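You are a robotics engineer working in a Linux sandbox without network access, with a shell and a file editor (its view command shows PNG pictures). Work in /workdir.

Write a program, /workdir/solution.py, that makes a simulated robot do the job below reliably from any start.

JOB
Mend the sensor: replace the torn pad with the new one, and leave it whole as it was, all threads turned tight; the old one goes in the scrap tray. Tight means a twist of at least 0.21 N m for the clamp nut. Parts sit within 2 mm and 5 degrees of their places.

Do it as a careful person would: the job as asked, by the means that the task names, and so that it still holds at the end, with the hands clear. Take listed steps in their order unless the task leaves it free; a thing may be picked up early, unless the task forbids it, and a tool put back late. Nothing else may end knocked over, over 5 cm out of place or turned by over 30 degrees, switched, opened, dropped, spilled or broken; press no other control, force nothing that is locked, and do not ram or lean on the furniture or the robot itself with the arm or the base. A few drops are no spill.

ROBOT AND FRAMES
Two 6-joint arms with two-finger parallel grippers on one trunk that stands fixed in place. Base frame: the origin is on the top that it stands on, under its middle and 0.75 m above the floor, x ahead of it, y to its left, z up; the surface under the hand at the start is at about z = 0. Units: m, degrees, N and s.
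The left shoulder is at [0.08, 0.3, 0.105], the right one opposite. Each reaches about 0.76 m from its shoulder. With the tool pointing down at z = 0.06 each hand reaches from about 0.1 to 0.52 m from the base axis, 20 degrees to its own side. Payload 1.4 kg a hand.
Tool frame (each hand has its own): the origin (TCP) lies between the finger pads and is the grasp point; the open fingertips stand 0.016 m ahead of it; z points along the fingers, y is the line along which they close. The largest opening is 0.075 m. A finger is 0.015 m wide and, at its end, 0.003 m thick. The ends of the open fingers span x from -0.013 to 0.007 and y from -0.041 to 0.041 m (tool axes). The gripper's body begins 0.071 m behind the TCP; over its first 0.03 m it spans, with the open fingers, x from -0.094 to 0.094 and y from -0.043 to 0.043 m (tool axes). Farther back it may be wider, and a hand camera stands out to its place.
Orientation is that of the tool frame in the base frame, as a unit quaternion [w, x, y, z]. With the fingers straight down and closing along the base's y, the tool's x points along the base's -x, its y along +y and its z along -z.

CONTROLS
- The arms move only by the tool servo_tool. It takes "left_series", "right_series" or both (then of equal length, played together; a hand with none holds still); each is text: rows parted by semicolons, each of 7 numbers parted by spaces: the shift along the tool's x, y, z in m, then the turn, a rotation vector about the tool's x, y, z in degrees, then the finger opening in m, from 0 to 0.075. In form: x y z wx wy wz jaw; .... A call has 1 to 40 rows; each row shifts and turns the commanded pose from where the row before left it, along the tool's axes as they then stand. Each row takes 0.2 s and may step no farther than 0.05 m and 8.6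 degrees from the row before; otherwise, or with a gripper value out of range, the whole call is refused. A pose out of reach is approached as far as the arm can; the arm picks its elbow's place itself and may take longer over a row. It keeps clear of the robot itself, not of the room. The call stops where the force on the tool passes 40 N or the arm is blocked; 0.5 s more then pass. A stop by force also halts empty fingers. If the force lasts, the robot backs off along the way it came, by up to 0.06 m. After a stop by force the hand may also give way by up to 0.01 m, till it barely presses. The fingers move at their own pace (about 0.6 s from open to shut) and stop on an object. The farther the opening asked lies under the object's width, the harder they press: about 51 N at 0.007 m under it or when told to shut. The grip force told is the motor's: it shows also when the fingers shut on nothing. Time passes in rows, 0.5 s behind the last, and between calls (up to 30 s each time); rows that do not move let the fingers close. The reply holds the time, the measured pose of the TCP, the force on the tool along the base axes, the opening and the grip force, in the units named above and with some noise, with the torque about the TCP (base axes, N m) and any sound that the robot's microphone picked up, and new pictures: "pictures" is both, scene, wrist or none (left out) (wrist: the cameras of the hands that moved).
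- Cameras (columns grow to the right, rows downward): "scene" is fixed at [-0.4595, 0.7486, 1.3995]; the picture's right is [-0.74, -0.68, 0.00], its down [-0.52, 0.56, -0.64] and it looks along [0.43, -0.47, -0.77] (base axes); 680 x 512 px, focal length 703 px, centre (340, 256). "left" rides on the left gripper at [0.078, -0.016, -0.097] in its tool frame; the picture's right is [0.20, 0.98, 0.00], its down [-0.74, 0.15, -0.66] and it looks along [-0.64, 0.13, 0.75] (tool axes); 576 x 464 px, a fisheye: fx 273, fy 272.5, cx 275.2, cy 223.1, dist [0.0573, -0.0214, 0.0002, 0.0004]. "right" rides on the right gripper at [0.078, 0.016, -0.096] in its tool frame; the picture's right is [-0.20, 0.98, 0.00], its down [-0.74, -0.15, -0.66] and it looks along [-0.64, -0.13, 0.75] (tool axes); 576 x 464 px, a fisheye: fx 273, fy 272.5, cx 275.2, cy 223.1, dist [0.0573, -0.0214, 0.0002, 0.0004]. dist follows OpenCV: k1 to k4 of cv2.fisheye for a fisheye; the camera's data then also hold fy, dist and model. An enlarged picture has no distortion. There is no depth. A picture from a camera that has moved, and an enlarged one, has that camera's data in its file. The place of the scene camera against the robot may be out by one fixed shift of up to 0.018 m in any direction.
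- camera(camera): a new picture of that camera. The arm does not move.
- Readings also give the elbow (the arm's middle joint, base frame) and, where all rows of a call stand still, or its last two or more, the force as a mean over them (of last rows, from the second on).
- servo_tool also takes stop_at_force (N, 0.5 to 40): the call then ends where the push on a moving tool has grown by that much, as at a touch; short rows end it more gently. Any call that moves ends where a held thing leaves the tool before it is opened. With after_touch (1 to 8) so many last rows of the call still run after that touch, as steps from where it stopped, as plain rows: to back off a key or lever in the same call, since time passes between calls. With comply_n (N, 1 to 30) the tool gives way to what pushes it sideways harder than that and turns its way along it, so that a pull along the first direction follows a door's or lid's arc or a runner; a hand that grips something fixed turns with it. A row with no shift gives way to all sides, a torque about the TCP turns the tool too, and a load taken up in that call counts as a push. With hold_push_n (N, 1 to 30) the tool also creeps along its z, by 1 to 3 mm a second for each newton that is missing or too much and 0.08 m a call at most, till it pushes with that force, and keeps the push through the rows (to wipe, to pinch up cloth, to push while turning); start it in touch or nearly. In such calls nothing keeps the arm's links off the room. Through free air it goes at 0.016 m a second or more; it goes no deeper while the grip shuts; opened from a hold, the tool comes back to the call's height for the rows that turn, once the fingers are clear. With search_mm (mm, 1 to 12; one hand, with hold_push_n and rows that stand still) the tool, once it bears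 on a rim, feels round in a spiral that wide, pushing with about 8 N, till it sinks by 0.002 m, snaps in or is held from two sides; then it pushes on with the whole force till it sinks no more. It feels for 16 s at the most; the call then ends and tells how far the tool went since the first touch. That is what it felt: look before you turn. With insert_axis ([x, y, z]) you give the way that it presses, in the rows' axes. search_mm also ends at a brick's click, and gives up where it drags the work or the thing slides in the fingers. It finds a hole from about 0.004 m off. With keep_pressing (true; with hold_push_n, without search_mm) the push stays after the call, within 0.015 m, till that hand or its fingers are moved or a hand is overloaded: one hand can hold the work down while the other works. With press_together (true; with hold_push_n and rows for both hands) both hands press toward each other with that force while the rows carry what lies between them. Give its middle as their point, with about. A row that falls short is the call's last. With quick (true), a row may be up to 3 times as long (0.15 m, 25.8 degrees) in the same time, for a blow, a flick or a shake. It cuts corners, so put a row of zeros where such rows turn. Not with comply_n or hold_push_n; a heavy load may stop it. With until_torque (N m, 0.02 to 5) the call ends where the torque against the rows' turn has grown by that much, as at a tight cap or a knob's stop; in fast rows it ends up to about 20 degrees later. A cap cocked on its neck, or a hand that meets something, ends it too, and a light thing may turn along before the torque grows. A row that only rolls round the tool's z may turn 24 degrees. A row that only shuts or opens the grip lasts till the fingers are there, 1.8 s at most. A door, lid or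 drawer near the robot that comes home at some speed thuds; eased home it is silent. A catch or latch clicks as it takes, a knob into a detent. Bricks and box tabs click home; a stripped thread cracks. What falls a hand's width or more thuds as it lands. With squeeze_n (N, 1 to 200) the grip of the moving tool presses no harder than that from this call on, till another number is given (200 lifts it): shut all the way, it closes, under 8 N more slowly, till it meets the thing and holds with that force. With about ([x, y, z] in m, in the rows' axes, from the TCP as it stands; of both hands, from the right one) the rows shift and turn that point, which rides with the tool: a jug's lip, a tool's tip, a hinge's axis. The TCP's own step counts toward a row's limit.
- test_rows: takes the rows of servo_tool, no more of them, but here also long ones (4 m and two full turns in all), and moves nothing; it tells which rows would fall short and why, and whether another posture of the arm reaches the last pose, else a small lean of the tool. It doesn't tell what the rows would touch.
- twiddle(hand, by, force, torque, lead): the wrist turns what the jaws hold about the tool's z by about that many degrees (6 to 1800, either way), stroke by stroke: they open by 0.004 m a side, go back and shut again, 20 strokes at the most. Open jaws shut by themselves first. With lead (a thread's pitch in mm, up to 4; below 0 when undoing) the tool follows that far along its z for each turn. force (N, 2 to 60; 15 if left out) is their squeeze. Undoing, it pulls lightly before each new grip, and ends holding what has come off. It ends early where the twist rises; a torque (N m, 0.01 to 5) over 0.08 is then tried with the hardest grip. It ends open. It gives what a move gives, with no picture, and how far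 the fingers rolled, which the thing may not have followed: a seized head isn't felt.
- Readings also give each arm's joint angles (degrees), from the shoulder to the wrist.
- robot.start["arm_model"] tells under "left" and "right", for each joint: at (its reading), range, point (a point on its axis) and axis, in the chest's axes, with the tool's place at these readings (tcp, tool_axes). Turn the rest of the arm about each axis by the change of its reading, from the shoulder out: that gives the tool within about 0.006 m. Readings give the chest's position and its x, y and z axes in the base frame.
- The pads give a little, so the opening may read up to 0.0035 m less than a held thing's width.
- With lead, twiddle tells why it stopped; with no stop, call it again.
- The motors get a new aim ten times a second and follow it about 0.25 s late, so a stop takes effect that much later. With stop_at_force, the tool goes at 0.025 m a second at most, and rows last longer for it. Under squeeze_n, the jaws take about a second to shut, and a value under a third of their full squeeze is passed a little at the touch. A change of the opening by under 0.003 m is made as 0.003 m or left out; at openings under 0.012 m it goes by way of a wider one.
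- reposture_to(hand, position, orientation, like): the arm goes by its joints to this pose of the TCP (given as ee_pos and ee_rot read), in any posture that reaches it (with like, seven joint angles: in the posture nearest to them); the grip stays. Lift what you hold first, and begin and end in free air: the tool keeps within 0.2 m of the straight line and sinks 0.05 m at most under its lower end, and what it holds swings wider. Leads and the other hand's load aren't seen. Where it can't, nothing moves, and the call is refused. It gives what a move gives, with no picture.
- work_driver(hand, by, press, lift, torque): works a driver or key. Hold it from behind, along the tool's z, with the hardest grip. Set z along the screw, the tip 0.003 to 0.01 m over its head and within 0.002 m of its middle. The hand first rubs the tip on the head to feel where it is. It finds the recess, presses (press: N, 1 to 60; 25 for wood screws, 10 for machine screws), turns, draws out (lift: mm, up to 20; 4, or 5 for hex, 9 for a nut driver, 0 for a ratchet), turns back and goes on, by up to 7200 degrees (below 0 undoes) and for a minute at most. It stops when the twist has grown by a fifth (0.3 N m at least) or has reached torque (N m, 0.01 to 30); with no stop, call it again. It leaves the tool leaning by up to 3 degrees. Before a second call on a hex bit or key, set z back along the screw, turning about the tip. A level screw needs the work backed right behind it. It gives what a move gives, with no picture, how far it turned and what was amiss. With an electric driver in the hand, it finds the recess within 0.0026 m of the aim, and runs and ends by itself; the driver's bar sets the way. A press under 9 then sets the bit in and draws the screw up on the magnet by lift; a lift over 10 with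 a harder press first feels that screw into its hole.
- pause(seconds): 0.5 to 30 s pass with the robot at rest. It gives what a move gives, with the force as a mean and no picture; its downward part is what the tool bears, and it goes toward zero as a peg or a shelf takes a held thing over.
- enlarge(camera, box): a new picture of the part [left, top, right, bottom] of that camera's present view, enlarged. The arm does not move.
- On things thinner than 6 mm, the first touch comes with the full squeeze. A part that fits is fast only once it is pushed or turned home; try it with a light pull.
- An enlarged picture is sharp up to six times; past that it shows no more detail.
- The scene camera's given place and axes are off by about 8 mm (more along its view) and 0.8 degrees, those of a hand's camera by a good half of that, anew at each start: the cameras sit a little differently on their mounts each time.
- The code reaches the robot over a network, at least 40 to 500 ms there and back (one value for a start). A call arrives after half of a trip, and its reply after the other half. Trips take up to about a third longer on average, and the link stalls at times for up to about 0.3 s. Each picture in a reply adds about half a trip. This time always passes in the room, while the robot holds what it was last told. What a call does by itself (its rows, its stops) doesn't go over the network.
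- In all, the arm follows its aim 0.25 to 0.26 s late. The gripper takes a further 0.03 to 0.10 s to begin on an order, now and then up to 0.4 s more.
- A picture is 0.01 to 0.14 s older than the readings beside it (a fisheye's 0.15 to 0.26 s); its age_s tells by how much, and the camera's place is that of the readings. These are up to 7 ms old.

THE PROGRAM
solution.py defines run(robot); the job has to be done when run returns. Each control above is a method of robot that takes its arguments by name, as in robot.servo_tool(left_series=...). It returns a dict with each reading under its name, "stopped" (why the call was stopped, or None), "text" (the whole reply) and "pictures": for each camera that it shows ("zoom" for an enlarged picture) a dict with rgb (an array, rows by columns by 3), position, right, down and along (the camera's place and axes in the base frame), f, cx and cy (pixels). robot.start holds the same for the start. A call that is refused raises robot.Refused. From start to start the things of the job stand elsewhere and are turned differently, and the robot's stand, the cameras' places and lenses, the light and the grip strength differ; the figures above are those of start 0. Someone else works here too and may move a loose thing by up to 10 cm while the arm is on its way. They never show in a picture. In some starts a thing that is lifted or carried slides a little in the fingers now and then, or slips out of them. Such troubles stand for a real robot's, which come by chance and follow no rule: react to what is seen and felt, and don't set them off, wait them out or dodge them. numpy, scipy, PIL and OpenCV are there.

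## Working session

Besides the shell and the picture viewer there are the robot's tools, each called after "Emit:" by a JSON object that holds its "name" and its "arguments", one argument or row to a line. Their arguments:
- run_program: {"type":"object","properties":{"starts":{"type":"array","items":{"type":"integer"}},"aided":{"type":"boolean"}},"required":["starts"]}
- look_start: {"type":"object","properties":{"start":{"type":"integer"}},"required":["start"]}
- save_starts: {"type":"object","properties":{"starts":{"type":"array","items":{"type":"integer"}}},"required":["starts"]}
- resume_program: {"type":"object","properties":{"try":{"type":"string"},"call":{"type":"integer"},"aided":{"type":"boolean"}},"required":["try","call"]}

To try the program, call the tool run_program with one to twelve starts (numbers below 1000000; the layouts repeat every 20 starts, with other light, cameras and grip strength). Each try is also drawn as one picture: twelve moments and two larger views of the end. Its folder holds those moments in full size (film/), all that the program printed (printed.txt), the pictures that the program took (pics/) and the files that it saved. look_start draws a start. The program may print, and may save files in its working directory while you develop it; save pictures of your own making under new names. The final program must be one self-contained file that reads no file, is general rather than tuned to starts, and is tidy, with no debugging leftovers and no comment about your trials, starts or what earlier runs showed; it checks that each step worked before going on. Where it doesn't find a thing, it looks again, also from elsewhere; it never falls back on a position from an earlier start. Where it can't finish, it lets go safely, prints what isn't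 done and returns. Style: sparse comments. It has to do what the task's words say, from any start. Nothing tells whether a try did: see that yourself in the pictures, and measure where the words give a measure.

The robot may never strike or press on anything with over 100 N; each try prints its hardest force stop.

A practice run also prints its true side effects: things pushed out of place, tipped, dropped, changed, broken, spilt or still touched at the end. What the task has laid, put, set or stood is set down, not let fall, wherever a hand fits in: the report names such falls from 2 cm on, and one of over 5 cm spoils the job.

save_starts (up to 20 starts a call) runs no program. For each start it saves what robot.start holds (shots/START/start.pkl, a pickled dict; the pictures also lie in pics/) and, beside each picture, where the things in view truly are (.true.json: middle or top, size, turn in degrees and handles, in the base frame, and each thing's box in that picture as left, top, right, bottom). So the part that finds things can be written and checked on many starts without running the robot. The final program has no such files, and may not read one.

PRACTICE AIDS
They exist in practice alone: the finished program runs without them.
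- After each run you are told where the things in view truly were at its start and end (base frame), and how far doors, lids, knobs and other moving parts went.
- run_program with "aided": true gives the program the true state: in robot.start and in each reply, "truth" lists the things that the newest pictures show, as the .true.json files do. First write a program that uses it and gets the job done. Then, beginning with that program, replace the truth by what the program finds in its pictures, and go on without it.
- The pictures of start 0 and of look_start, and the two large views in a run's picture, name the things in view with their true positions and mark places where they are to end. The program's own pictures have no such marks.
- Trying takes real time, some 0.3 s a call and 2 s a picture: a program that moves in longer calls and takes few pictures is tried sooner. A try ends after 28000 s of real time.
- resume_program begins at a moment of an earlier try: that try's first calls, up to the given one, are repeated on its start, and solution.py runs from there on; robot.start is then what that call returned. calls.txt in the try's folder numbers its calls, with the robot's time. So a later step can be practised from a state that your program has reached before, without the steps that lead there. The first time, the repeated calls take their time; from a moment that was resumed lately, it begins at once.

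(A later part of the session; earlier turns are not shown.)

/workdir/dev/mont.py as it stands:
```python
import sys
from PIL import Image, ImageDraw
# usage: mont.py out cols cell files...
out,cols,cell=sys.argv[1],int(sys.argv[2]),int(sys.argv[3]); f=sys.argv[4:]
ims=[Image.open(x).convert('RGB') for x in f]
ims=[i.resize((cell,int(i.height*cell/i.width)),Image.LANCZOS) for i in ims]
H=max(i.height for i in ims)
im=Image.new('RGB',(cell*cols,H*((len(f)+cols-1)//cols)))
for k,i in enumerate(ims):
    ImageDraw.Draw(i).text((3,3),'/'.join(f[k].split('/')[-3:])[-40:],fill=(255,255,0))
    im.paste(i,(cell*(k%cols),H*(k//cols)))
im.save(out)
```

Emit:
{"name": "run_program", "arguments": {
  "starts": [197,199,200,201,202,203,204,205,206,207,208,209]
}}

```text
start 197: the program ran to its end; ended at 1532 s after 754 calls; force stops 0; side effects: none; picture: runs/040_start197/film.png
truly, at the start (base frame, m): touch sensor middle [0.263, 0.025, 0.032], turned -45.0 degrees; pad middle [0.261, 0.273, 0.017], turned 37.0 degrees; clamp frame middle [0.263, 0.025, 0.052], turned -45.0 degrees; clamp nut middle [0.23, 0.057, 0.063], turned -45.0 degrees; clamp nut middle [0.296, -0.007, 0.063], turned -45.0 degrees; torn pad middle [0.263, 0.025, 0.052], turned -45.0 degrees; scrap top [0.356, -0.33, 0.004], turned -72.0 degrees; scrap tray middle [0.356, -0.33, 0.013], turned -72.0 degrees; small white box middle [0.481, 0.401, 0.034], turned -90.0 degrees; kitting board middle [0.266, 0.331, 0.004], turned -106.0 degrees; violet test lamp middle [0.436, -0.536, 0.042], turned 142.0 degrees; test lamp switch middle [0.417, -0.561, 0.03], turned to 7.0 degrees (shut -7.0, open 7.0); leaflet middle [0.492, 0.023, 0.133], turned -93.0 degrees; mailer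 box lid middle [0.74, -0.097, 0.075], turned to -0.0 degrees (shut 0.0, open 125.0); tracker power switch middle [0.445, -0.7, 0.051], turned to -7.0 degrees (shut -7.0, open 7.0); blue marker box middle [0.665, -0.62, 0.034], turned -102.0 degrees
truly, at the end (base frame, m): touch sensor middle [0.263, 0.025, 0.032], turned -45.0 degrees; pad middle [0.263, 0.024, 0.052], turned -45.0 degrees; clamp frame middle [0.264, 0.024, 0.051], turned -45.0 degrees; clamp nut middle [0.23, 0.057, 0.063], turned -139.0 degrees; clamp nut middle [0.295, -0.008, 0.063], turned 122.0 degrees; torn pad middle [0.356, -0.335, 0.013], turned -87.0 degrees; scrap top [0.356, -0.33, 0.004], turned -72.0 degrees; kitting board middle [0.266, 0.33, 0.004], turned -106.0 degrees; scrap tray middle [0.356, -0.33, 0.013], turned -72.0 degrees; test lamp switch middle [0.417, -0.561, 0.03], turned to 7.0 degrees (shut -7.0, open 7.0); violet test lamp middle [0.436, -0.536, 0.042], turned 142.0 degrees; table scale tare button middle [0.194, 0.67, 0.019], slid to -0.0 (shut 0.0, open 0.002); small white box middle [0.481, 0.401, 0.034], turned -90.0 degrees; grey lead middle [0.076, -0.644, 0.011]; table scale middle [0.28, 0.725, 0.009], turned -90.0 degrees; tracker power switch middle [0.445, -0.7, 0.051], turned to -7.0 degrees (shut -7.0, open 7.0)
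truly, parts that move: test lamp switch turns from -7 (shut) to 7 (open) degrees: 7 at the start, 7 to 7 on the way, 7 at the end; mailer box lid turns from 0 (shut) to 125 (open) degrees: -0 at the start, -0 to -0 on the way, -0 at the end; tracker power switch turns from -7 (shut) to 7 (open) degrees: -7 at the start, -7 to -7 on the way, -7 at the end; table scale tare button slides from 0 (shut) to 2 (open) mm: -0 at the start, -0 to -0 on the way, -0 at the end; log key slides from 0 (shut) to 5 (open) mm: -0 at the start, -0 to -0 on the way, -0 at the end
Looking again: the clamp frame does not go in
The sensor is mended.

start 199: the program ran to its end; ended at 1309 s after 753 calls; force stops 0; side effects: none; picture: runs/040_start199/film.png
truly, at the start (base frame, m): touch sensor middle [0.237, 0.004, 0.032], turned -124.0 degrees; pad middle [0.309, 0.238, 0.017], turned 47.0 degrees; clamp frame middle [0.237, 0.004, 0.052], turned -124.0 degrees; clamp nut middle [0.263, 0.042, 0.063], turned -124.0 degrees; clamp nut middle [0.212, -0.035, 0.063], turned -124.0 degrees; torn pad middle [0.237, 0.004, 0.052], turned -124.0 degrees; scrap top [0.448, -0.297, 0.004], turned -89.0 degrees; scrap tray middle [0.448, -0.297, 0.013], turned -89.0 degrees; kitting board middle [0.292, 0.283, 0.004], turned -93.0 degrees; small white box middle [0.531, 0.351, 0.034], turned -90.0 degrees; violet test lamp middle [0.486, -0.586, 0.042], turned 142.0 degrees; leaflet middle [0.551, 0.014, 0.133], turned -89.0 degrees; test lamp switch middle [0.467, -0.611, 0.03], turned to 7.0 degrees (shut -7.0, open 7.0); table scale middle [0.33, 0.675, 0.009], turned -90.0 degrees; mailer box lid middle [0.79, -0.147, 0.075], turned to -0.0 degrees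 (shut 0.0, open 125.0)
truly, at the end (base frame, m): touch sensor middle [0.238, 0.004, 0.032], turned -124.0 degrees; pad middle [0.238, 0.004, 0.052], turned -124.0 degrees; clamp frame middle [0.239, 0.004, 0.051], turned -124.0 degrees; clamp nut middle [0.264, 0.042, 0.063], turned 94.0 degrees; clamp nut middle [0.212, -0.034, 0.063], turned 53.0 degrees; torn pad middle [0.447, -0.299, 0.013], turned -91.0 degrees; scrap top [0.448, -0.297, 0.004], turned -89.0 degrees; kitting board middle [0.292, 0.283, 0.004], turned -93.0 degrees; grey lead middle [0.126, -0.694, 0.011]; table scale middle [0.33, 0.675, 0.009], turned -90.0 degrees; scrap tray middle [0.448, -0.297, 0.013], turned -89.0 degrees; grey plug middle [0.028, -0.67, 0.015], turned -90.0 degrees; test lamp switch middle [0.467, -0.611, 0.03], turned to 7.0 degrees (shut -7.0, open 7.0); small white box middle [0.531, 0.351, 0.034], turned -90.0 degrees; violet test lamp middle [0.486, -0.586, 0.042], turned 142.0 degrees; grey plug middle [0.028, -0.718, 0.015], turned -90.0 degrees
truly, parts that move: test lamp switch turns from -7 (shut) to 7 (open) degrees: 7 at the start, 7 to 7 on the way, 7 at the end; mailer box lid turns from 0 (shut) to 125 (open) degrees: -0 at the start, -0 to -0 on the way, -0 at the end; tracker power switch turns from -7 (shut) to 7 (open) degrees: -7 at the start, -7 to -7 on the way, -7 at the end; table scale tare button slides from 0 (shut) to 2 (open) mm: -0 at the start, -0 to -0 on the way, -0 at the end
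Looking again: the clamp nut slipped out of the fingers
Looking again: the clamp nut is not where it was
The sensor is mended.

start 200: the program ran to its end; ended at 1231 s after 745 calls; force stops 0; side effects: none; picture: runs/040_start200/film.png
truly, at the start (base frame, m): touch sensor middle [0.192, 0.065, 0.032], turned -124.0 degrees; pad middle [0.277, 0.241, 0.013], turned 3.0 degrees; clamp frame middle [0.192, 0.065, 0.052], turned -124.0 degrees; clamp nut middle [0.218, 0.103, 0.063], turned -124.0 degrees; clamp nut middle [0.166, 0.027, 0.063], turned -124.0 degrees; torn pad middle [0.192, 0.065, 0.052], turned -124.0 degrees; scrap top [0.271, -0.248, 0.004], turned -104.0 degrees; kitting board middle [0.279, 0.354, 0.004], turned -121.0 degrees; scrap tray middle [0.271, -0.248, 0.013], turned -104.0 degrees; small white box middle [0.481, 0.451, 0.034], turned -90.0 degrees; violet test lamp middle [0.436, -0.486, 0.042], turned 142.0 degrees; test lamp switch middle [0.417, -0.511, 0.03], turned to 7.0 degrees (shut -7.0, open 7.0); leaflet middle [0.502, -0.047, 0.133], turned -88.0 degrees; tracker power switch middle [0.445, -0.65, 0.051], turned to -7.0 degrees (shut -7.0, open 7.0); blue marker box middle [0.665, -0.57, 0.034], turned -102.0 degrees; log key middle [0.445, -0.7, 0.048], slid to -0.0 (shut 0.0, open 0.005)
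truly, at the end (base frame, m): touch sensor middle [0.192, 0.065, 0.032], turned -124.0 degrees; pad middle [0.193, 0.065, 0.052], turned -125.0 degrees; clamp frame middle [0.192, 0.065, 0.051], turned -125.0 degrees; clamp nut middle [0.218, 0.103, 0.063], turned 110.0 degrees; clamp nut middle [0.166, 0.027, 0.063], turned -76.0 degrees; torn pad middle [0.27, -0.247, 0.013], turned 178.0 degrees; scrap top [0.271, -0.248, 0.004], turned -104.0 degrees; kitting board middle [0.279, 0.354, 0.004], turned -121.0 degrees; grey lead middle [0.076, -0.594, 0.011]; scrap tray middle [0.271, -0.248, 0.013], turned -104.0 degrees; test lamp switch middle [0.417, -0.511, 0.03], turned to 7.0 degrees (shut -7.0, open 7.0); small white box middle [0.481, 0.451, 0.034], turned -90.0 degrees; violet test lamp middle [0.436, -0.486, 0.042], turned 142.0 degrees; grey plug middle [-0.022, -0.57, 0.015], turned -90.0 degrees; yellow lead middle [0.075, -0.688, 0.011]; grey plug middle [-0.022, -0.618, 0.015], turned -90.0 degrees
truly, parts that move: test lamp switch turns from -7 (shut) to 7 (open) degrees: 7 at the start, 7 to 7 on the way, 7 at the end; tracker power switch turns from -7 (shut) to 7 (open) degrees: -7 at the start, -7 to -7 on the way, -7 at the end; log key slides from 0 (shut) to 5 (open) mm: -0 at the start, -0 to -0 on the way, -0 at the end; table scale tare button slides from 0 (shut) to 2 (open) mm: -0 at the start, -0 to -0 on the way, -0 at the end
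The sensor is mended.

start 201: the program ran to its end; ended at 1142 s after 688 calls; force stops 0; side effects: none; picture: runs/040_start201/film.png
truly, at the start (base frame, m): touch sensor middle [0.265, 0.044, 0.032], turned -73.0 degrees; pad middle [0.337, 0.244, 0.017], turned 40.0 degrees; clamp frame middle [0.265, 0.044, 0.052], turned -73.0 degrees; clamp nut middle [0.252, 0.087, 0.063], turned -73.0 degrees; clamp nut middle [0.279, 0.0, 0.063], turned -73.0 degrees; torn pad middle [0.265, 0.044, 0.052], turned -73.0 degrees; scrap top [0.369, -0.233, 0.004], turned -106.0 degrees; kitting board middle [0.373, 0.248, 0.004], turned -90.0 degrees; scrap tray middle [0.369, -0.233, 0.013], turned -106.0 degrees; small white box middle [0.531, 0.401, 0.034], turned -90.0 degrees; leaflet middle [0.565, 0.089, 0.133], turned -91.0 degrees; violet test lamp middle [0.486, -0.536, 0.042], turned 142.0 degrees; test lamp switch middle [0.467, -0.561, 0.03], turned to 7.0 degrees (shut -7.0, open 7.0); tracker power switch middle [0.495, -0.7, 0.051], turned to -7.0 degrees (shut -7.0, open 7.0); mailer box lid middle [0.79, -0.097, 0.075], turned to -0.0 degrees (shut 0.0, open 125.0)
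truly, at the end (base frame, m): touch sensor middle [0.266, 0.043, 0.032], turned -72.0 degrees; pad middle [0.266, 0.043, 0.052], turned -72.0 degrees; clamp frame middle [0.266, 0.044, 0.051], turned -72.0 degrees; clamp nut middle [0.252, 0.087, 0.063], turned 129.0 degrees; clamp nut middle [0.279, 0.0, 0.063], turned -132.0 degrees; torn pad middle [0.369, -0.236, 0.013], turned -88.0 degrees; scrap top [0.369, -0.233, 0.004], turned -106.0 degrees; grey lead middle [0.126, -0.644, 0.011]; table scale tare button middle [0.244, 0.67, 0.019], slid to -0.0 (shut 0.0, open 0.002); scrap tray middle [0.369, -0.233, 0.013], turned -106.0 degrees; test lamp switch middle [0.467, -0.561, 0.03], turned to 7.0 degrees (shut -7.0, open 7.0); kitting board middle [0.373, 0.249, 0.004], turned -90.0 degrees; violet test lamp middle [0.486, -0.536, 0.042], turned 142.0 degrees; grey plug middle [0.028, -0.62, 0.015], turned -90.0 degrees; grey plug middle [0.028, -0.668, 0.015], turned -90.0 degrees; yellow lead middle [0.125, -0.738, 0.011]
truly, parts that move: test lamp switch turns from -7 (shut) to 7 (open) degrees: 7 at the start, 7 to 7 on the way, 7 at the end; tracker power switch turns from -7 (shut) to 7 (open) degrees: -7 at the start, -7 to -7 on the way, -7 at the end; mailer box lid turns from 0 (shut) to 125 (open) degrees: -0 at the start, -0 to -0 on the way, -0 at the end; table scale tare button slides from 0 (shut) to 2 (open) mm: -0 at the start, -0 to -0 on the way, -0 at the end
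Looking again: the clamp frame slipped out of the fingers
The sensor is mended.

start 202: the program ran to its end; ended at 1213 s after 752 calls; force stops 0; side effects: none; picture: runs/040_start202/film.png
truly, at the start (base frame, m): touch sensor middle [0.31, -0.006, 0.032], turned -131.0 degrees; pad middle [0.294, 0.416, 0.016], turned -173.0 degrees; clamp frame middle [0.31, -0.006, 0.052], turned -131.0 degrees; clamp nut middle [0.34, 0.028, 0.063], turned -131.0 degrees; clamp nut middle [0.28, -0.041, 0.063], turned -131.0 degrees; torn pad middle [0.31, -0.006, 0.052], turned -131.0 degrees; scrap top [0.317, -0.221, 0.004], turned -73.0 degrees; kitting board middle [0.328, 0.343, 0.004], turned -88.0 degrees; scrap tray middle [0.317, -0.221, 0.013], turned -73.0 degrees; violet test lamp middle [0.436, -0.436, 0.042], turned 142.0 degrees; test lamp switch middle [0.417, -0.461, 0.03], turned to 7.0 degrees (shut -7.0, open 7.0); leaflet middle [0.525, 0.1, 0.133], turned -90.0 degrees; small white box middle [0.481, 0.501, 0.034], turned -90.0 degrees; tracker power switch middle [0.445, -0.6, 0.051], turned to -7.0 degrees (shut -7.0, open 7.0); log key middle [0.445, -0.65, 0.048], slid to -0.0 (shut 0.0, open 0.005); calibration key middle [0.445, -0.7, 0.048], slid to -0.0 (shut 0.0, open 0.005)
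truly, at the end (base frame, m): touch sensor middle [0.311, -0.008, 0.032], turned -130.0 degrees; pad middle [0.312, -0.008, 0.052], turned 51.0 degrees; clamp frame middle [0.312, -0.008, 0.051], turned -129.0 degrees; clamp nut middle [0.341, 0.027, 0.063], turned 79.0 degrees; clamp nut middle [0.282, -0.044, 0.063], turned 80.0 degrees; torn pad middle [0.319, -0.217, 0.013], turned -124.0 degrees; scrap top [0.317, -0.221, 0.004], turned -73.0 degrees; kitting board middle [0.328, 0.343, 0.004], turned -88.0 degrees; grey lead middle [0.076, -0.544, 0.011]; test lamp switch middle [0.417, -0.461, 0.03], turned to 7.0 degrees (shut -7.0, open 7.0); small white box middle [0.481, 0.501, 0.034], turned -90.0 degrees; violet test lamp middle [0.436, -0.436, 0.042], turned 142.0 degrees; grey plug middle [-0.022, -0.52, 0.015], turned -90.0 degrees; yellow lead middle [0.075, -0.638, 0.011]; scrap tray middle [0.317, -0.221, 0.013], turned -73.0 degrees; grey plug middle [-0.022, -0.568, 0.015], turned -90.0 degrees
truly, parts that move: test lamp switch turns from -7 (shut) to 7 (open) degrees: 7 at the start, 7 to 7 on the way, 7 at the end; tracker power switch turns from -7 (shut) to 7 (open) degrees: -7 at the start, -7 to -7 on the way, -7 at the end; log key slides from 0 (shut) to 5 (open) mm: -0 at the start, -0 to -0 on the way, -0 at the end; calibration key slides from 0 (shut) to 5 (open) mm: -0 at the start, -0 to -0 on the way, -0 at the end; record key slides from 0 (shut) to 5 (open) mm: -0 at the start, -0 to -0 on the way, -0 at the end; table scale tare button slides from 0 (shut) to 2 (open) mm: -0 at the start, -0 to -0 on the way, -0 at the end; mailer box lid turns from 0 (shut) to 125 (open) degrees: -0 at the start, -0 to -0 on the way, -0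 at the end
Looking again: the new pad is not where it was
The sensor is mended.

start 203: the program ran to its end; ended at 1326 s after 693 calls; force stops 0; side effects: none; picture: runs/040_start203/film.png
truly, at the start (base frame, m): touch sensor middle [0.319, 0.085, 0.032], turned -88.0 degrees; pad middle [0.311, 0.324, 0.017], turned -92.0 degrees; clamp frame middle [0.319, 0.085, 0.052], turned -88.0 degrees; clamp nut middle [0.318, 0.131, 0.063], turned -88.0 degrees; clamp nut middle [0.321, 0.039, 0.063], turned -88.0 degrees; torn pad middle [0.319, 0.085, 0.052], turned -88.0 degrees; scrap top [0.326, -0.178, 0.004], turned -121.0 degrees; kitting board middle [0.356, 0.302, 0.004], turned -78.0 degrees; scrap tray middle [0.326, -0.178, 0.013], turned -121.0 degrees; small white box middle [0.531, 0.451, 0.034], turned -90.0 degrees; violet test lamp middle [0.486, -0.486, 0.042], turned 142.0 degrees; test lamp switch middle [0.467, -0.511, 0.03], turned to 7.0 degrees (shut -7.0, open 7.0); leaflet middle [0.558, 0.095, 0.133], turned -90.0 degrees; tracker power switch middle [0.495, -0.65, 0.051], turned to -7.0 degrees (shut -7.0, open 7.0); log key middle [0.495, -0.7, 0.048], slid to -0.0 (shut 0.0, open 0.005)
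truly, at the end (base frame, m): touch sensor middle [0.319, 0.085, 0.032], turned -88.0 degrees; pad middle [0.32, 0.085, 0.052], turned 92.0 degrees; clamp frame middle [0.32, 0.085, 0.051], turned -88.0 degrees; clamp nut middle [0.318, 0.131, 0.063], turned 110.0 degrees; clamp nut middle [0.321, 0.039, 0.063], turned 48.0 degrees; torn pad middle [0.331, -0.177, 0.013], turned -145.0 degrees; scrap top [0.326, -0.178, 0.004], turned -121.0 degrees; kitting board middle [0.356, 0.302, 0.004], turned -78.0 degrees; test lamp switch middle [0.467, -0.511, 0.03], turned to 7.0 degrees (shut -7.0, open 7.0); grey lead middle [0.126, -0.594, 0.011]; violet test lamp middle [0.486, -0.486, 0.042], turned 142.0 degrees; scrap tray middle [0.326, -0.178, 0.013], turned -121.0 degrees; grey plug middle [0.028, -0.57, 0.015], turned -90.0 degrees; yellow lead middle [0.125, -0.688, 0.011]; grey plug middle [0.028, -0.618, 0.015], turned -90.0 degrees; tracker power switch middle [0.495, -0.65, 0.051], turned to -7.0 degrees (shut -7.0, open 7.0)
truly, parts that move: test lamp switch turns from -7 (shut) to 7 (open) degrees: 7 at the start, 7 to 7 on the way, 7 at the end; tracker power switch turns from -7 (shut) to 7 (open) degrees: -7 at the start, -7 to -7 on the way, -7 at the end; log key slides from 0 (shut) to 5 (open) mm: -0 at the start, -0 to -0 on the way, -0 at the end; calibration key slides from 0 (shut) to 5 (open) mm: -0 at the start, -0 to -0 on the way, -0 at the end; table scale tare button slides from 0 (shut) to 2 (open) mm: -0 at the start, -0 to -0 on the way, -0 at the end
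Looking again: the clamp nut does not go in
Looking again: the clamp nut is not where it was
The sensor is mended.

start 204: the program ran to its end; ended at 1425 s after 730 calls; force stops 0; side effects: none; picture: runs/040_start204/film.png
truly, at the start (base frame, m): touch sensor middle [0.214, 0.164, 0.032], turned -100.0 degrees; pad middle [0.311, 0.461, 0.009], turned -9.0 degrees; clamp frame middle [0.214, 0.164, 0.052], turned -100.0 degrees; clamp nut middle [0.222, 0.21, 0.063], turned -100.0 degrees; clamp nut middle [0.206, 0.119, 0.063], turned -100.0 degrees; torn pad middle [0.214, 0.164, 0.052], turned -100.0 degrees; scrap top [0.322, -0.265, 0.004], turned -83.0 degrees; kitting board middle [0.385, 0.35, 0.004], turned -107.0 degrees; scrap tray middle [0.322, -0.265, 0.013], turned -83.0 degrees; small white box middle [0.531, 0.451, 0.034], turned -90.0 degrees; violet test lamp middle [0.486, -0.486, 0.042], turned 142.0 degrees; test lamp switch middle [0.467, -0.511, 0.03], turned to 7.0 degrees (shut -7.0, open 7.0); leaflet middle [0.539, -0.023, 0.133], turned -95.0 degrees; tracker power switch middle [0.495, -0.65, 0.051], turned to -7.0 degrees (shut -7.0, open 7.0); grey lead middle [0.126, -0.594, 0.011]; log key middle [0.495, -0.7, 0.048], slid to -0.0 (shut 0.0, open 0.005)
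truly, at the end (base frame, m): touch sensor middle [0.214, 0.164, 0.032], turned -99.0 degrees; pad middle [0.214, 0.165, 0.052], turned -99.0 degrees; clamp frame middle [0.213, 0.165, 0.051], turned -100.0 degrees; clamp nut middle [0.221, 0.21, 0.063], turned 165.0 degrees; clamp nut middle [0.206, 0.119, 0.063], turned 140.0 degrees; torn pad middle [0.321, -0.27, 0.013], turned -178.0 degrees; scrap top [0.323, -0.265, 0.004], turned -83.0 degrees; grey lead middle [0.126, -0.594, 0.011]; scrap tray middle [0.323, -0.265, 0.013], turned -83.0 degrees; kitting board middle [0.385, 0.35, 0.004], turned -107.0 degrees; test lamp switch middle [0.467, -0.511, 0.03], turned to 7.0 degrees (shut -7.0, open 7.0); grey plug middle [0.028, -0.57, 0.015], turned -90.0 degrees; violet test lamp middle [0.486, -0.486, 0.042], turned 142.0 degrees; grey plug middle [0.028, -0.618, 0.015], turned -90.0 degrees; yellow lead middle [0.125, -0.688, 0.011]; table scale tare button middle [0.244, 0.72, 0.019], slid to -0.0 (shut 0.0, open 0.002)
truly, parts that move: test lamp switch turns from -7 (shut) to 7 (open) degrees: 7 at the start, 7 to 7 on the way, 7 at the end; tracker power switch turns from -7 (shut) to 7 (open) degrees: -7 at the start, -7 to -7 on the way, -7 at the end; log key slides from 0 (shut) to 5 (open) mm: -0 at the start, -0 to -0 on the way, -0 at the end; table scale tare button slides from 0 (shut) to 2 (open) mm: -0 at the start, -0 to -0 on the way, -0 at the end
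Looking again: the clamp frame is not where it was
Looking again: the left hand met something
Looking again: the left hand met something
Looking again: the left hand met something
The sensor is mended.

start 205: the program ran to its end; ended at 1097 s after 701 calls; force stops 0; side effects: none; picture: runs/040_start205/film.png
truly, at the start (base frame, m): touch sensor middle [0.277, 0.047, 0.032], turned -54.0 degrees; pad middle [0.241, 0.278, 0.017], turned 43.0 degrees; clamp frame middle [0.277, 0.047, 0.052], turned -54.0 degrees; clamp nut middle [0.25, 0.085, 0.063], turned -54.0 degrees; clamp nut middle [0.303, 0.01, 0.063], turned -54.0 degrees; torn pad middle [0.277, 0.047, 0.052], turned -54.0 degrees; scrap top [0.296, -0.301, 0.004], turned -106.0 degrees; scrap tray middle [0.296, -0.301, 0.013], turned -106.0 degrees; small white box middle [0.481, 0.401, 0.034], turned -90.0 degrees; kitting board middle [0.267, 0.303, 0.004], turned -104.0 degrees; violet test lamp middle [0.436, -0.536, 0.042], turned 142.0 degrees; test lamp switch middle [0.417, -0.561, 0.03], turned to 7.0 degrees (shut -7.0, open 7.0); leaflet middle [0.509, -0.011, 0.133], turned -88.0 degrees; mailer box lid middle [0.74, -0.097, 0.075], turned to -0.0 degrees (shut 0.0, open 125.0); tracker power switch middle [0.445, -0.7, 0.051], turned to -7.0 degrees (shut -7.0, open 7.0); large mailer box middle [0.772, -0.098, 0.041], turned -91.0 degrees
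truly, at the end (base frame, m): touch sensor middle [0.277, 0.047, 0.032], turned -54.0 degrees; pad middle [0.277, 0.047, 0.052], turned -54.0 degrees; clamp frame middle [0.278, 0.047, 0.051], turned -54.0 degrees; clamp nut middle [0.25, 0.084, 0.063], turned 80.0 degrees; clamp nut middle [0.304, 0.01, 0.063], turned -50.0 degrees; torn pad middle [0.299, -0.3, 0.013], turned -122.0 degrees; scrap top [0.296, -0.301, 0.004], turned -106.0 degrees; kitting board middle [0.266, 0.303, 0.004], turned -104.0 degrees; scrap tray middle [0.296, -0.301, 0.013], turned -106.0 degrees; grey lead middle [0.076, -0.644, 0.011]; small white box middle [0.481, 0.401, 0.034], turned -90.0 degrees; test lamp switch middle [0.417, -0.561, 0.03], turned to 7.0 degrees (shut -7.0, open 7.0); table scale tare button middle [0.194, 0.67, 0.019], slid to -0.0 (shut 0.0, open 0.002); violet test lamp middle [0.436, -0.536, 0.042], turned 142.0 degrees; grey plug middle [-0.022, -0.62, 0.015], turned -90.0 degrees; table scale middle [0.28, 0.725, 0.009], turned -90.0 degrees
truly, parts that move: test lamp switch turns from -7 (shut) to 7 (open) degrees: 7 at the start, 7 to 7 on the way, 7 at the end; mailer box lid turns from 0 (shut) to 125 (open) degrees: -0 at the start, -0 to -0 on the way, -0 at the end; tracker power switch turns from -7 (shut) to 7 (open) degrees: -7 at the start, -7 to -7 on the way, -7 at the end; log key slides from 0 (shut) to 5 (open) mm: -0 at the start, -0 to -0 on the way, -0 at the end; calibration key slides from 0 (shut) to 5 (open) mm: -0 at the start, -0 to -0 on the way, -0 at the end; table scale tare button slides from 0 (shut) to 2 (open) mm: -0 at the start, -0 to -0 on the way, -0 at the end
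The sensor is mended.

start 206: the program ran to its end; ended at 1079 s after 685 calls; force stops 0; side effects: none; picture: runs/040_start206/film.png
truly, at the start (base frame, m): touch sensor middle [0.319, -0.09, 0.032], turned -130.0 degrees; pad middle [0.415, 0.252, 0.017], turned -113.0 degrees; clamp frame middle [0.319, -0.09, 0.052], turned -130.0 degrees; clamp nut middle [0.349, -0.054, 0.063], turned -130.0 degrees; clamp nut middle [0.29, -0.125, 0.063], turned -130.0 degrees; torn pad middle [0.319, -0.09, 0.052], turned -130.0 degrees; scrap top [0.319, -0.322, 0.004], turned -66.0 degrees; scrap tray middle [0.319, -0.322, 0.013], turned -66.0 degrees; kitting board middle [0.384, 0.197, 0.004], turned -79.0 degrees; small white box middle [0.531, 0.351, 0.034], turned -90.0 degrees; leaflet middle [0.547, -0.122, 0.133], turned -85.0 degrees; violet test lamp middle [0.486, -0.586, 0.042], turned 142.0 degrees; test lamp switch middle [0.467, -0.611, 0.03], turned to 7.0 degrees (shut -7.0, open 7.0); table scale middle [0.33, 0.675, 0.009], turned -90.0 degrees; mailer box lid middle [0.79, -0.147, 0.075], turned to -0.0 degrees (shut 0.0, open 125.0)
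truly, at the end (base frame, m): touch sensor middle [0.32, -0.091, 0.032], turned -129.0 degrees; pad middle [0.32, -0.091, 0.052], turned -129.0 degrees; clamp frame middle [0.32, -0.091, 0.051], turned -129.0 degrees; clamp nut middle [0.349, -0.055, 0.063], turned -56.0 degrees; clamp nut middle [0.291, -0.127, 0.063], turned -135.0 degrees; torn pad middle [0.316, -0.322, 0.013], turned 119.0 degrees; scrap top [0.319, -0.322, 0.004], turned -66.0 degrees; scrap tray middle [0.319, -0.322, 0.013], turned -66.0 degrees; table scale tare button middle [0.244, 0.62, 0.019], slid to -0.0 (shut 0.0, open 0.002); grey lead middle [0.126, -0.694, 0.011]; table scale middle [0.33, 0.675, 0.009], turned -90.0 degrees; grey plug middle [0.028, -0.67, 0.015], turned -90.0 degrees; kitting board middle [0.384, 0.197, 0.004], turned -79.0 degrees; test lamp switch middle [0.467, -0.611, 0.03], turned to 7.0 degrees (shut -7.0, open 7.0); small white box middle [0.531, 0.351, 0.034], turned -90.0 degrees; violet test lamp middle [0.486, -0.586, 0.042], turned 142.0 degrees
truly, parts that move: test lamp switch turns from -7 (shut) to 7 (open) degrees: 7 at the start, 7 to 7 on the way, 7 at the end; mailer box lid turns from 0 (shut) to 125 (open) degrees: -0 at the start, -0 to -0 on the way, -0 at the end; table scale tare button slides from 0 (shut) to 2 (open) mm: -0 at the start, -0 to -0 on the way, -0 at the end
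The sensor is mended.

start 207: the program ran to its end; ended at 1270 s after 757 calls; force stops 0; side effects: none; picture: runs/040_start207/film.png
truly, at the start (base frame, m): touch sensor middle [0.311, 0.038, 0.032], turned -128.0 degrees; pad middle [0.301, 0.362, 0.014], turned 77.0 degrees; clamp frame middle [0.311, 0.038, 0.052], turned -128.0 degrees; clamp nut middle [0.339, 0.074, 0.063], turned -128.0 degrees; clamp nut middle [0.282, 0.002, 0.063], turned -128.0 degrees; torn pad middle [0.311, 0.038, 0.052], turned -128.0 degrees; scrap top [0.311, -0.312, 0.004], turned -99.0 degrees; small white box middle [0.481, 0.351, 0.034], turned -90.0 degrees; scrap tray middle [0.311, -0.312, 0.013], turned -99.0 degrees; kitting board middle [0.293, 0.27, 0.004], turned -108.0 degrees; leaflet middle [0.525, -0.05, 0.133], turned -90.0 degrees; violet test lamp middle [0.436, -0.586, 0.042], turned 142.0 degrees; test lamp switch middle [0.417, -0.611, 0.03], turned to 7.0 degrees (shut -7.0, open 7.0); mailer box lid middle [0.74, -0.147, 0.075], turned to -0.0 degrees (shut 0.0, open 125.0); table scale middle [0.28, 0.675, 0.009], turned -90.0 degrees; large mailer box middle [0.772, -0.148, 0.041], turned -91.0 degrees
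truly, at the end (base frame, m): touch sensor middle [0.311, 0.038, 0.032], turned -128.0 degrees; pad middle [0.311, 0.037, 0.052], turned -129.0 degrees; clamp frame middle [0.311, 0.037, 0.051], turned -129.0 degrees; clamp nut middle [0.34, 0.074, 0.063], turned 41.0 degrees; clamp nut middle [0.283, 0.001, 0.063], turned 7.0 degrees; torn pad middle [0.314, -0.313, 0.013], turned 180.0 degrees; scrap top [0.311, -0.312, 0.004], turned -99.0 degrees; scrap tray middle [0.311, -0.312, 0.013], turned -99.0 degrees; kitting board middle [0.294, 0.27, 0.004], turned -109.0 degrees; table scale tare button middle [0.194, 0.62, 0.019], slid to -0.0 (shut 0.0, open 0.002); table scale middle [0.28, 0.675, 0.009], turned -90.0 degrees; test lamp switch middle [0.417, -0.611, 0.03], turned to 7.0 degrees (shut -7.0, open 7.0); violet test lamp middle [0.436, -0.586, 0.042], turned 142.0 degrees; small white box middle [0.481, 0.351, 0.034], turned -90.0 degrees; grey lead middle [0.076, -0.694, 0.011]; grey plug middle [-0.022, -0.67, 0.015], turned -90.0 degrees
truly, parts that move: test lamp switch turns from -7 (shut) to 7 (open) degrees: 7 at the start, 7 to 7 on the way, 7 at the end; mailer box lid turns from 0 (shut) to 125 (open) degrees: -0 at the start, -0 to -0 on the way, -0 at the end; tracker power switch turns from -7 (shut) to 7 (open) degrees: -7 at the start, -7 to -7 on the way, -7 at the end; log key slides from 0 (shut) to 5 (open) mm: -0 at the start, -0 to -0 on the way, -0 at the end; table scale tare button slides from 0 (shut) to 2 (open) mm: -0 at the start, -0 to -0 on the way, -0 at the end
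Looking again: the clamp frame is not where it was
Looking again: a clamp nut did not catch its thread
The sensor is mended.

start 208: the program ran to its end; ended at 1184 s after 672 calls; force stops 0; side effects: none; picture: runs/040_start208/film.png
truly, at the start (base frame, m): touch sensor middle [0.304, -0.062, 0.032], turned -71.0 degrees; pad middle [0.4, 0.158, 0.016], turned -72.0 degrees; clamp frame middle [0.304, -0.062, 0.052], turned -71.0 degrees; clamp nut middle [0.289, -0.018, 0.063], turned -71.0 degrees; clamp nut middle [0.319, -0.105, 0.063], turned -71.0 degrees; torn pad middle [0.304, -0.062, 0.052], turned -71.0 degrees; scrap top [0.351, -0.289, 0.004], turned -92.0 degrees; scrap tray middle [0.351, -0.289, 0.013], turned -92.0 degrees; kitting board middle [0.331, 0.225, 0.004], turned -84.0 degrees; small white box middle [0.531, 0.351, 0.034], turned -90.0 degrees; leaflet middle [0.546, -0.112, 0.133], turned -95.0 degrees; violet test lamp middle [0.486, -0.586, 0.042], turned 142.0 degrees; test lamp switch middle [0.467, -0.611, 0.03], turned to 7.0 degrees (shut -7.0, open 7.0); table scale middle [0.33, 0.675, 0.009], turned -90.0 degrees; mailer box lid middle [0.79, -0.147, 0.075], turned to -0.0 degrees (shut 0.0, open 125.0)
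truly, at the end (base frame, m): touch sensor middle [0.305, -0.062, 0.032], turned -71.0 degrees; pad middle [0.305, -0.062, 0.052], turned -71.0 degrees; clamp frame middle [0.305, -0.062, 0.051], turned -72.0 degrees; clamp nut middle [0.29, -0.018, 0.063], turned 129.0 degrees; clamp nut middle [0.32, -0.105, 0.063], turned -111.0 degrees; torn pad middle [0.348, -0.291, 0.013], turned -91.0 degrees; scrap top [0.351, -0.289, 0.004], turned -92.0 degrees; table scale tare button middle [0.244, 0.62, 0.019], slid to -0.0 (shut 0.0, open 0.002); scrap tray middle [0.351, -0.289, 0.013], turned -92.0 degrees; kitting board middle [0.331, 0.225, 0.004], turned -84.0 degrees; table scale middle [0.33, 0.675, 0.009], turned -90.0 degrees; grey lead middle [0.126, -0.694, 0.011]; test lamp switch middle [0.467, -0.611, 0.03], turned to 7.0 degrees (shut -7.0, open 7.0); violet test lamp middle [0.486, -0.586, 0.042], turned 142.0 degrees; grey plug middle [0.028, -0.67, 0.015], turned -90.0 degrees; small white box middle [0.531, 0.351, 0.034], turned -90.0 degrees
truly, parts that move: test lamp switch turns from -7 (shut) to 7 (open) degrees: 7 at the start, 7 to 7 on the way, 7 at the end; mailer box lid turns from 0 (shut) to 125 (open) degrees: -0 at the start, -0 to -0 on the way, -0 at the end; table scale tare button slides from 0 (shut) to 2 (open) mm: -0 at the start, -0 to -0 on the way, -0 at the end
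The sensor is mended.

start 209: the program ran to its end; ended at 1237 s after 737 calls; force stops 0; side effects: none; picture: runs/040_start209/film.png
truly, at the start (base frame, m): touch sensor middle [0.215, -0.018, 0.032], turned -131.0 degrees; pad middle [0.273, 0.138, 0.009], turned 25.0 degrees; clamp frame middle [0.215, -0.018, 0.052], turned -131.0 degrees; clamp nut middle [0.245, 0.016, 0.063], turned -131.0 degrees; clamp nut middle [0.185, -0.053, 0.063], turned -131.0 degrees; torn pad middle [0.215, -0.018, 0.052], turned -131.0 degrees; scrap top [0.258, -0.347, 0.004], turned -95.0 degrees; small white box middle [0.481, 0.351, 0.034], turned -90.0 degrees; kitting board middle [0.295, 0.286, 0.004], turned -111.0 degrees; leaflet middle [0.505, -0.056, 0.133], turned -93.0 degrees; scrap tray middle [0.258, -0.347, 0.013], turned -95.0 degrees; mailer box lid middle [0.74, -0.147, 0.075], turned to -0.0 degrees (shut 0.0, open 125.0); violet test lamp middle [0.436, -0.586, 0.042], turned 142.0 degrees; large mailer box middle [0.772, -0.148, 0.041], turned -91.0 degrees; test lamp switch middle [0.417, -0.611, 0.03], turned to 7.0 degrees (shut -7.0, open 7.0); table scale middle [0.28, 0.675, 0.009], turned -90.0 degrees
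truly, at the end (base frame, m): touch sensor middle [0.215, -0.019, 0.032], turned -131.0 degrees; pad middle [0.216, -0.019, 0.052], turned -131.0 degrees; clamp frame middle [0.216, -0.019, 0.051], turned -131.0 degrees; clamp nut middle [0.246, 0.016, 0.063], turned 102.0 degrees; clamp nut middle [0.185, -0.054, 0.063], turned -36.0 degrees; torn pad middle [0.26, -0.351, 0.013], turned 151.0 degrees; scrap top [0.258, -0.347, 0.004], turned -95.0 degrees; scrap tray middle [0.258, -0.347, 0.013], turned -95.0 degrees; kitting board middle [0.295, 0.286, 0.004], turned -111.0 degrees; table scale tare button middle [0.194, 0.62, 0.019], slid to -0.0 (shut 0.0, open 0.002); table scale middle [0.28, 0.675, 0.009], turned -90.0 degrees; test lamp switch middle [0.417, -0.611, 0.03], turned to 7.0 degrees (shut -7.0, open 7.0); violet test lamp middle [0.436, -0.586, 0.042], turned 142.0 degrees; small white box middle [0.481, 0.351, 0.034], turned -90.0 degrees; grey lead middle [0.076, -0.694, 0.011]; grey plug middle [-0.022, -0.67, 0.015], turned -90.0 degrees
truly, parts that move: mailer box lid turns from 0 (shut) to 125 (open) degrees: -0 at the start, -0 to -0 on the way, -0 at the end; test lamp switch turns from -7 (shut) to 7 (open) degrees: 7 at the start, 7 to 7 on the way, 7 at the end; table scale tare button slides from 0 (shut) to 2 (open) mm: -0 at the start, -0 to -0 on the way, -0 at the end; tracker power switch turns from -7 (shut) to 7 (open) degrees: -7 at the start, -7 to -7 on the way, -7 at the end
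Looking again: the clamp frame does not go in
The sensor is mended.
```

```bash
cd /workdir; d=runs/040_start204; python - <<'E'
import re
L=[l.split() for l in open('/workdir/runs/040_start204/calls.txt')]
prev=0;out=[]
for l in L:
    t=float(l[1]); 
    if t-prev>9: out.append((l[0],t,round(t-prev,1),l[3]))
    prev=t
print(out)
E
ls $d/pics | grep png | sort -V | tr '\n' ' ' | cut -c1-2600
```

```text
[]
000_left.png 000_right.png 000_scene.png 004_zoom.png 007_left.png 009_left.png 010_zoom.png 013_zoom.png 014_zoom.png 017_zoom.png 018_zoom.png 023_right.png 024_zoom.png 027_zoom.png 030_zoom.png 033_right.png 034_zoom.png 038_left.png 039_zoom.png 040_zoom.png 041_zoom.png 044_left.png 048_zoom.png 053_zoom.png 058_zoom.png 061_zoom.png 070_zoom.png 078_zoom.png 087_zoom.png 095_zoom.png 103_zoom.png 112_zoom.png 120_zoom.png 128_zoom.png 136_zoom.png 149_zoom.png 167_zoom.png 170_left.png 174_zoom.png 178_zoom.png 183_zoom.png 185_zoom.png 193_zoom.png 200_zoom.png 208_zoom.png 216_zoom.png 224_zoom.png 231_zoom.png 239_zoom.png 246_zoom.png 254_zoom.png 268_zoom.png 285_zoom.png 288_left.png 292_zoom.png 293_zoom.png 295_zoom.png 296_zoom.png 313_zoom.png 328_zoom.png 334_zoom.png 335_zoom.png 337_zoom.png 338_zoom.png 351_zoom.png 353_zoom.png 370_zoom.png 373_zoom.png 374_zoom.png 379_zoom.png 381_zoom.png 393_zoom.png 394_zoom.png 396_zoom.png 397_zoom.png 399_zoom.png 400_zoom.png 408_zoom.png 409_zoom.png 413_zoom.png 414_zoom.png 418_zoom.png 419_zoom.png 422_left.png 423_zoom.png 427_zoom.png 429_zoom.png 433_zoom.png 435_zoom.png 441_zoom.png 443_zoom.png 450_zoom.png 452_zoom.png 461_zoom.png 462_zoom.png 464_zoom.png 465_zoom.png 467_zoom.png 468_zoom.png 470_zoom.png 471_zoom.png 473_zoom.png 474_zoom.png 492_zoom.png 493_zoom.png 497_zoom.png 498_zoom.png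 502_zoom.png 504_zoom.png 513_zoom.png 514_zoom.png 516_zoom.png 517_zoom.png 519_zoom.png 520_zoom.png 522_zoom.png 523_zoom.png 530_zoom.png 531_zoom.png 540_zoom.png 547_zoom.png 554_zoom.png 562_zoom.png 569_zoom.png 576_zoom.png 583_zoom.png 591_zoom.png 598_zoom.png 605_zoom.png 631_zoom.png 632_zoom.png 636_zoom.png 638_zoom.png 651_zoom.png 652_zoom.png 654_zoom.png 655_zoom.png 657_zoom.png 658_zoom.png 660_zoom.png 661_zoom.png 663_zoom.png 664_zoom.png 666_zoom.png 667_zoom.png 669_zoom.png 670_zoom.png 677_zoom.png 678_zoom.png 686_zoom.png 694_zoom.png 701_zoom.png 708_zoom.png 715_zoom.png 723_zoom.png 730_zoom.png 737_zoom.png 744_zoom.png 752_zoom.png 776_zoom.png 777_zoom.png 781_zoom.png 782_zoom.png 785_zoom.png 786_zoom.png 
```

View /workdir/runs/040_start204/film.png

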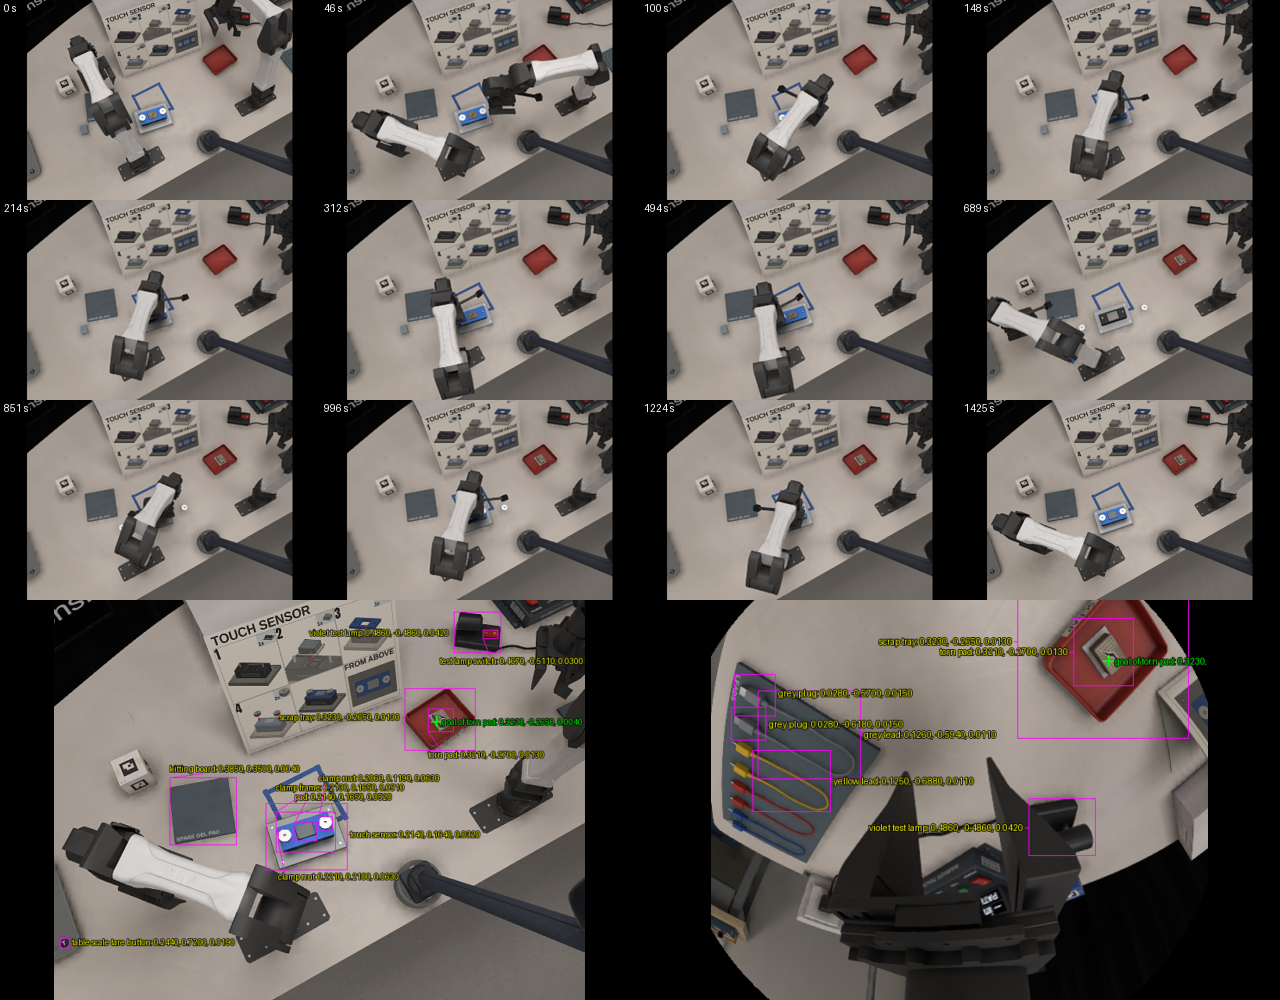

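```bash
cd /workdir; d=runs/040_start204/pics; python dev/mont.py pics/a.png 4 330 $d/335_zoom.png $d/418_zoom.png $d/422_left.png $d/423_zoom.png $d/427_zoom.png $d/429_zoom.png $d/433_zoom.png $d/435_zoom.png $d/441_zoom.png $d/443_zoom.png $d/450_zoom.png $d/452_zoom.png; for k in 429 435 443 452; do cat $d/${k}_zoom.json; echo; done; sed -n 385,425p runs/040_start204/calls.txt | tr '\n' ';'
```

```text
{"position": [0.1309, 0.2934, 0.1409], "right": [-0.6361, 0.7701, 0.0485], "down": [0.6304, 0.4825, 0.6081], "along": [0.4449, 0.4175, -0.7923], "f": 408.1, "cx": 277.3, "cy": 385.5, "age_s": 0.197}
{"position": [0.1295, 0.2934, 0.1426], "right": [-0.6326, 0.7726, 0.0545], "down": [0.6401, 0.4818, 0.5983], "along": [0.436, 0.4133, -0.7994], "f": 419.6, "cx": 279.7, "cy": 378.6, "age_s": 0.211}
{"position": [0.1202, 0.3104, 0.169], "right": [-0.6353, 0.7707, 0.0498], "down": [0.639, 0.4883, 0.5943], "along": [0.4337, 0.4093, -0.8027], "f": 473.3, "cx": 362.2, "cy": 453.0, "age_s": 0.218}
{"position": [0.1341, 0.2947, 0.1616], "right": [-0.6112, 0.7838, 0.1103], "down": [0.7579, 0.5392, 0.3672], "along": [0.2282, 0.308, -0.9236], "f": 491.2, "cx": 310.9, "cy": 259.2, "age_s": 0.207}
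385 776.2 s enlarge;386 778.9 s servo_tool;387 779.3 s enlarge;388 781.1 s servo_tool;389 783.0 s servo_tool;390 788.1 s servo_tool;391 789.8 s servo_tool;392 792.6 s servo_tool;393 793.0 s enlarge;394 794.4 s servo_tool;395 794.8 s enlarge;396 796.2 s servo_tool;397 797.9 s servo_tool;398 802.9 s servo_tool;399 805.0 s servo_tool;400 807.7 s servo_tool;401 808.1 s enlarge;402 810.6 s servo_tool;403 811.1 s enlarge;404 813.7 s servo_tool;405 815.1 s servo_tool;406 816.4 s servo_tool;407 817.9 s servo_tool;408 819.2 s servo_tool;409 821.6 s servo_tool;410 827.4 s servo_tool;411 828.9 s servo_tool;412 829.4 s enlarge;413 830.0 s enlarge;414 832.0 s servo_tool;415 832.4 s enlarge;416 833.1 s enlarge;417 836.0 s servo_tool;418 836.5 s enlarge;419 837.1 s enlarge;420 840.0 s servo_tool;421 840.4 s enlarge;422 841.1 s enlarge;423 844.0 s servo_tool;424 844.5 s enlarge;425 845.1 s enlarge;
```

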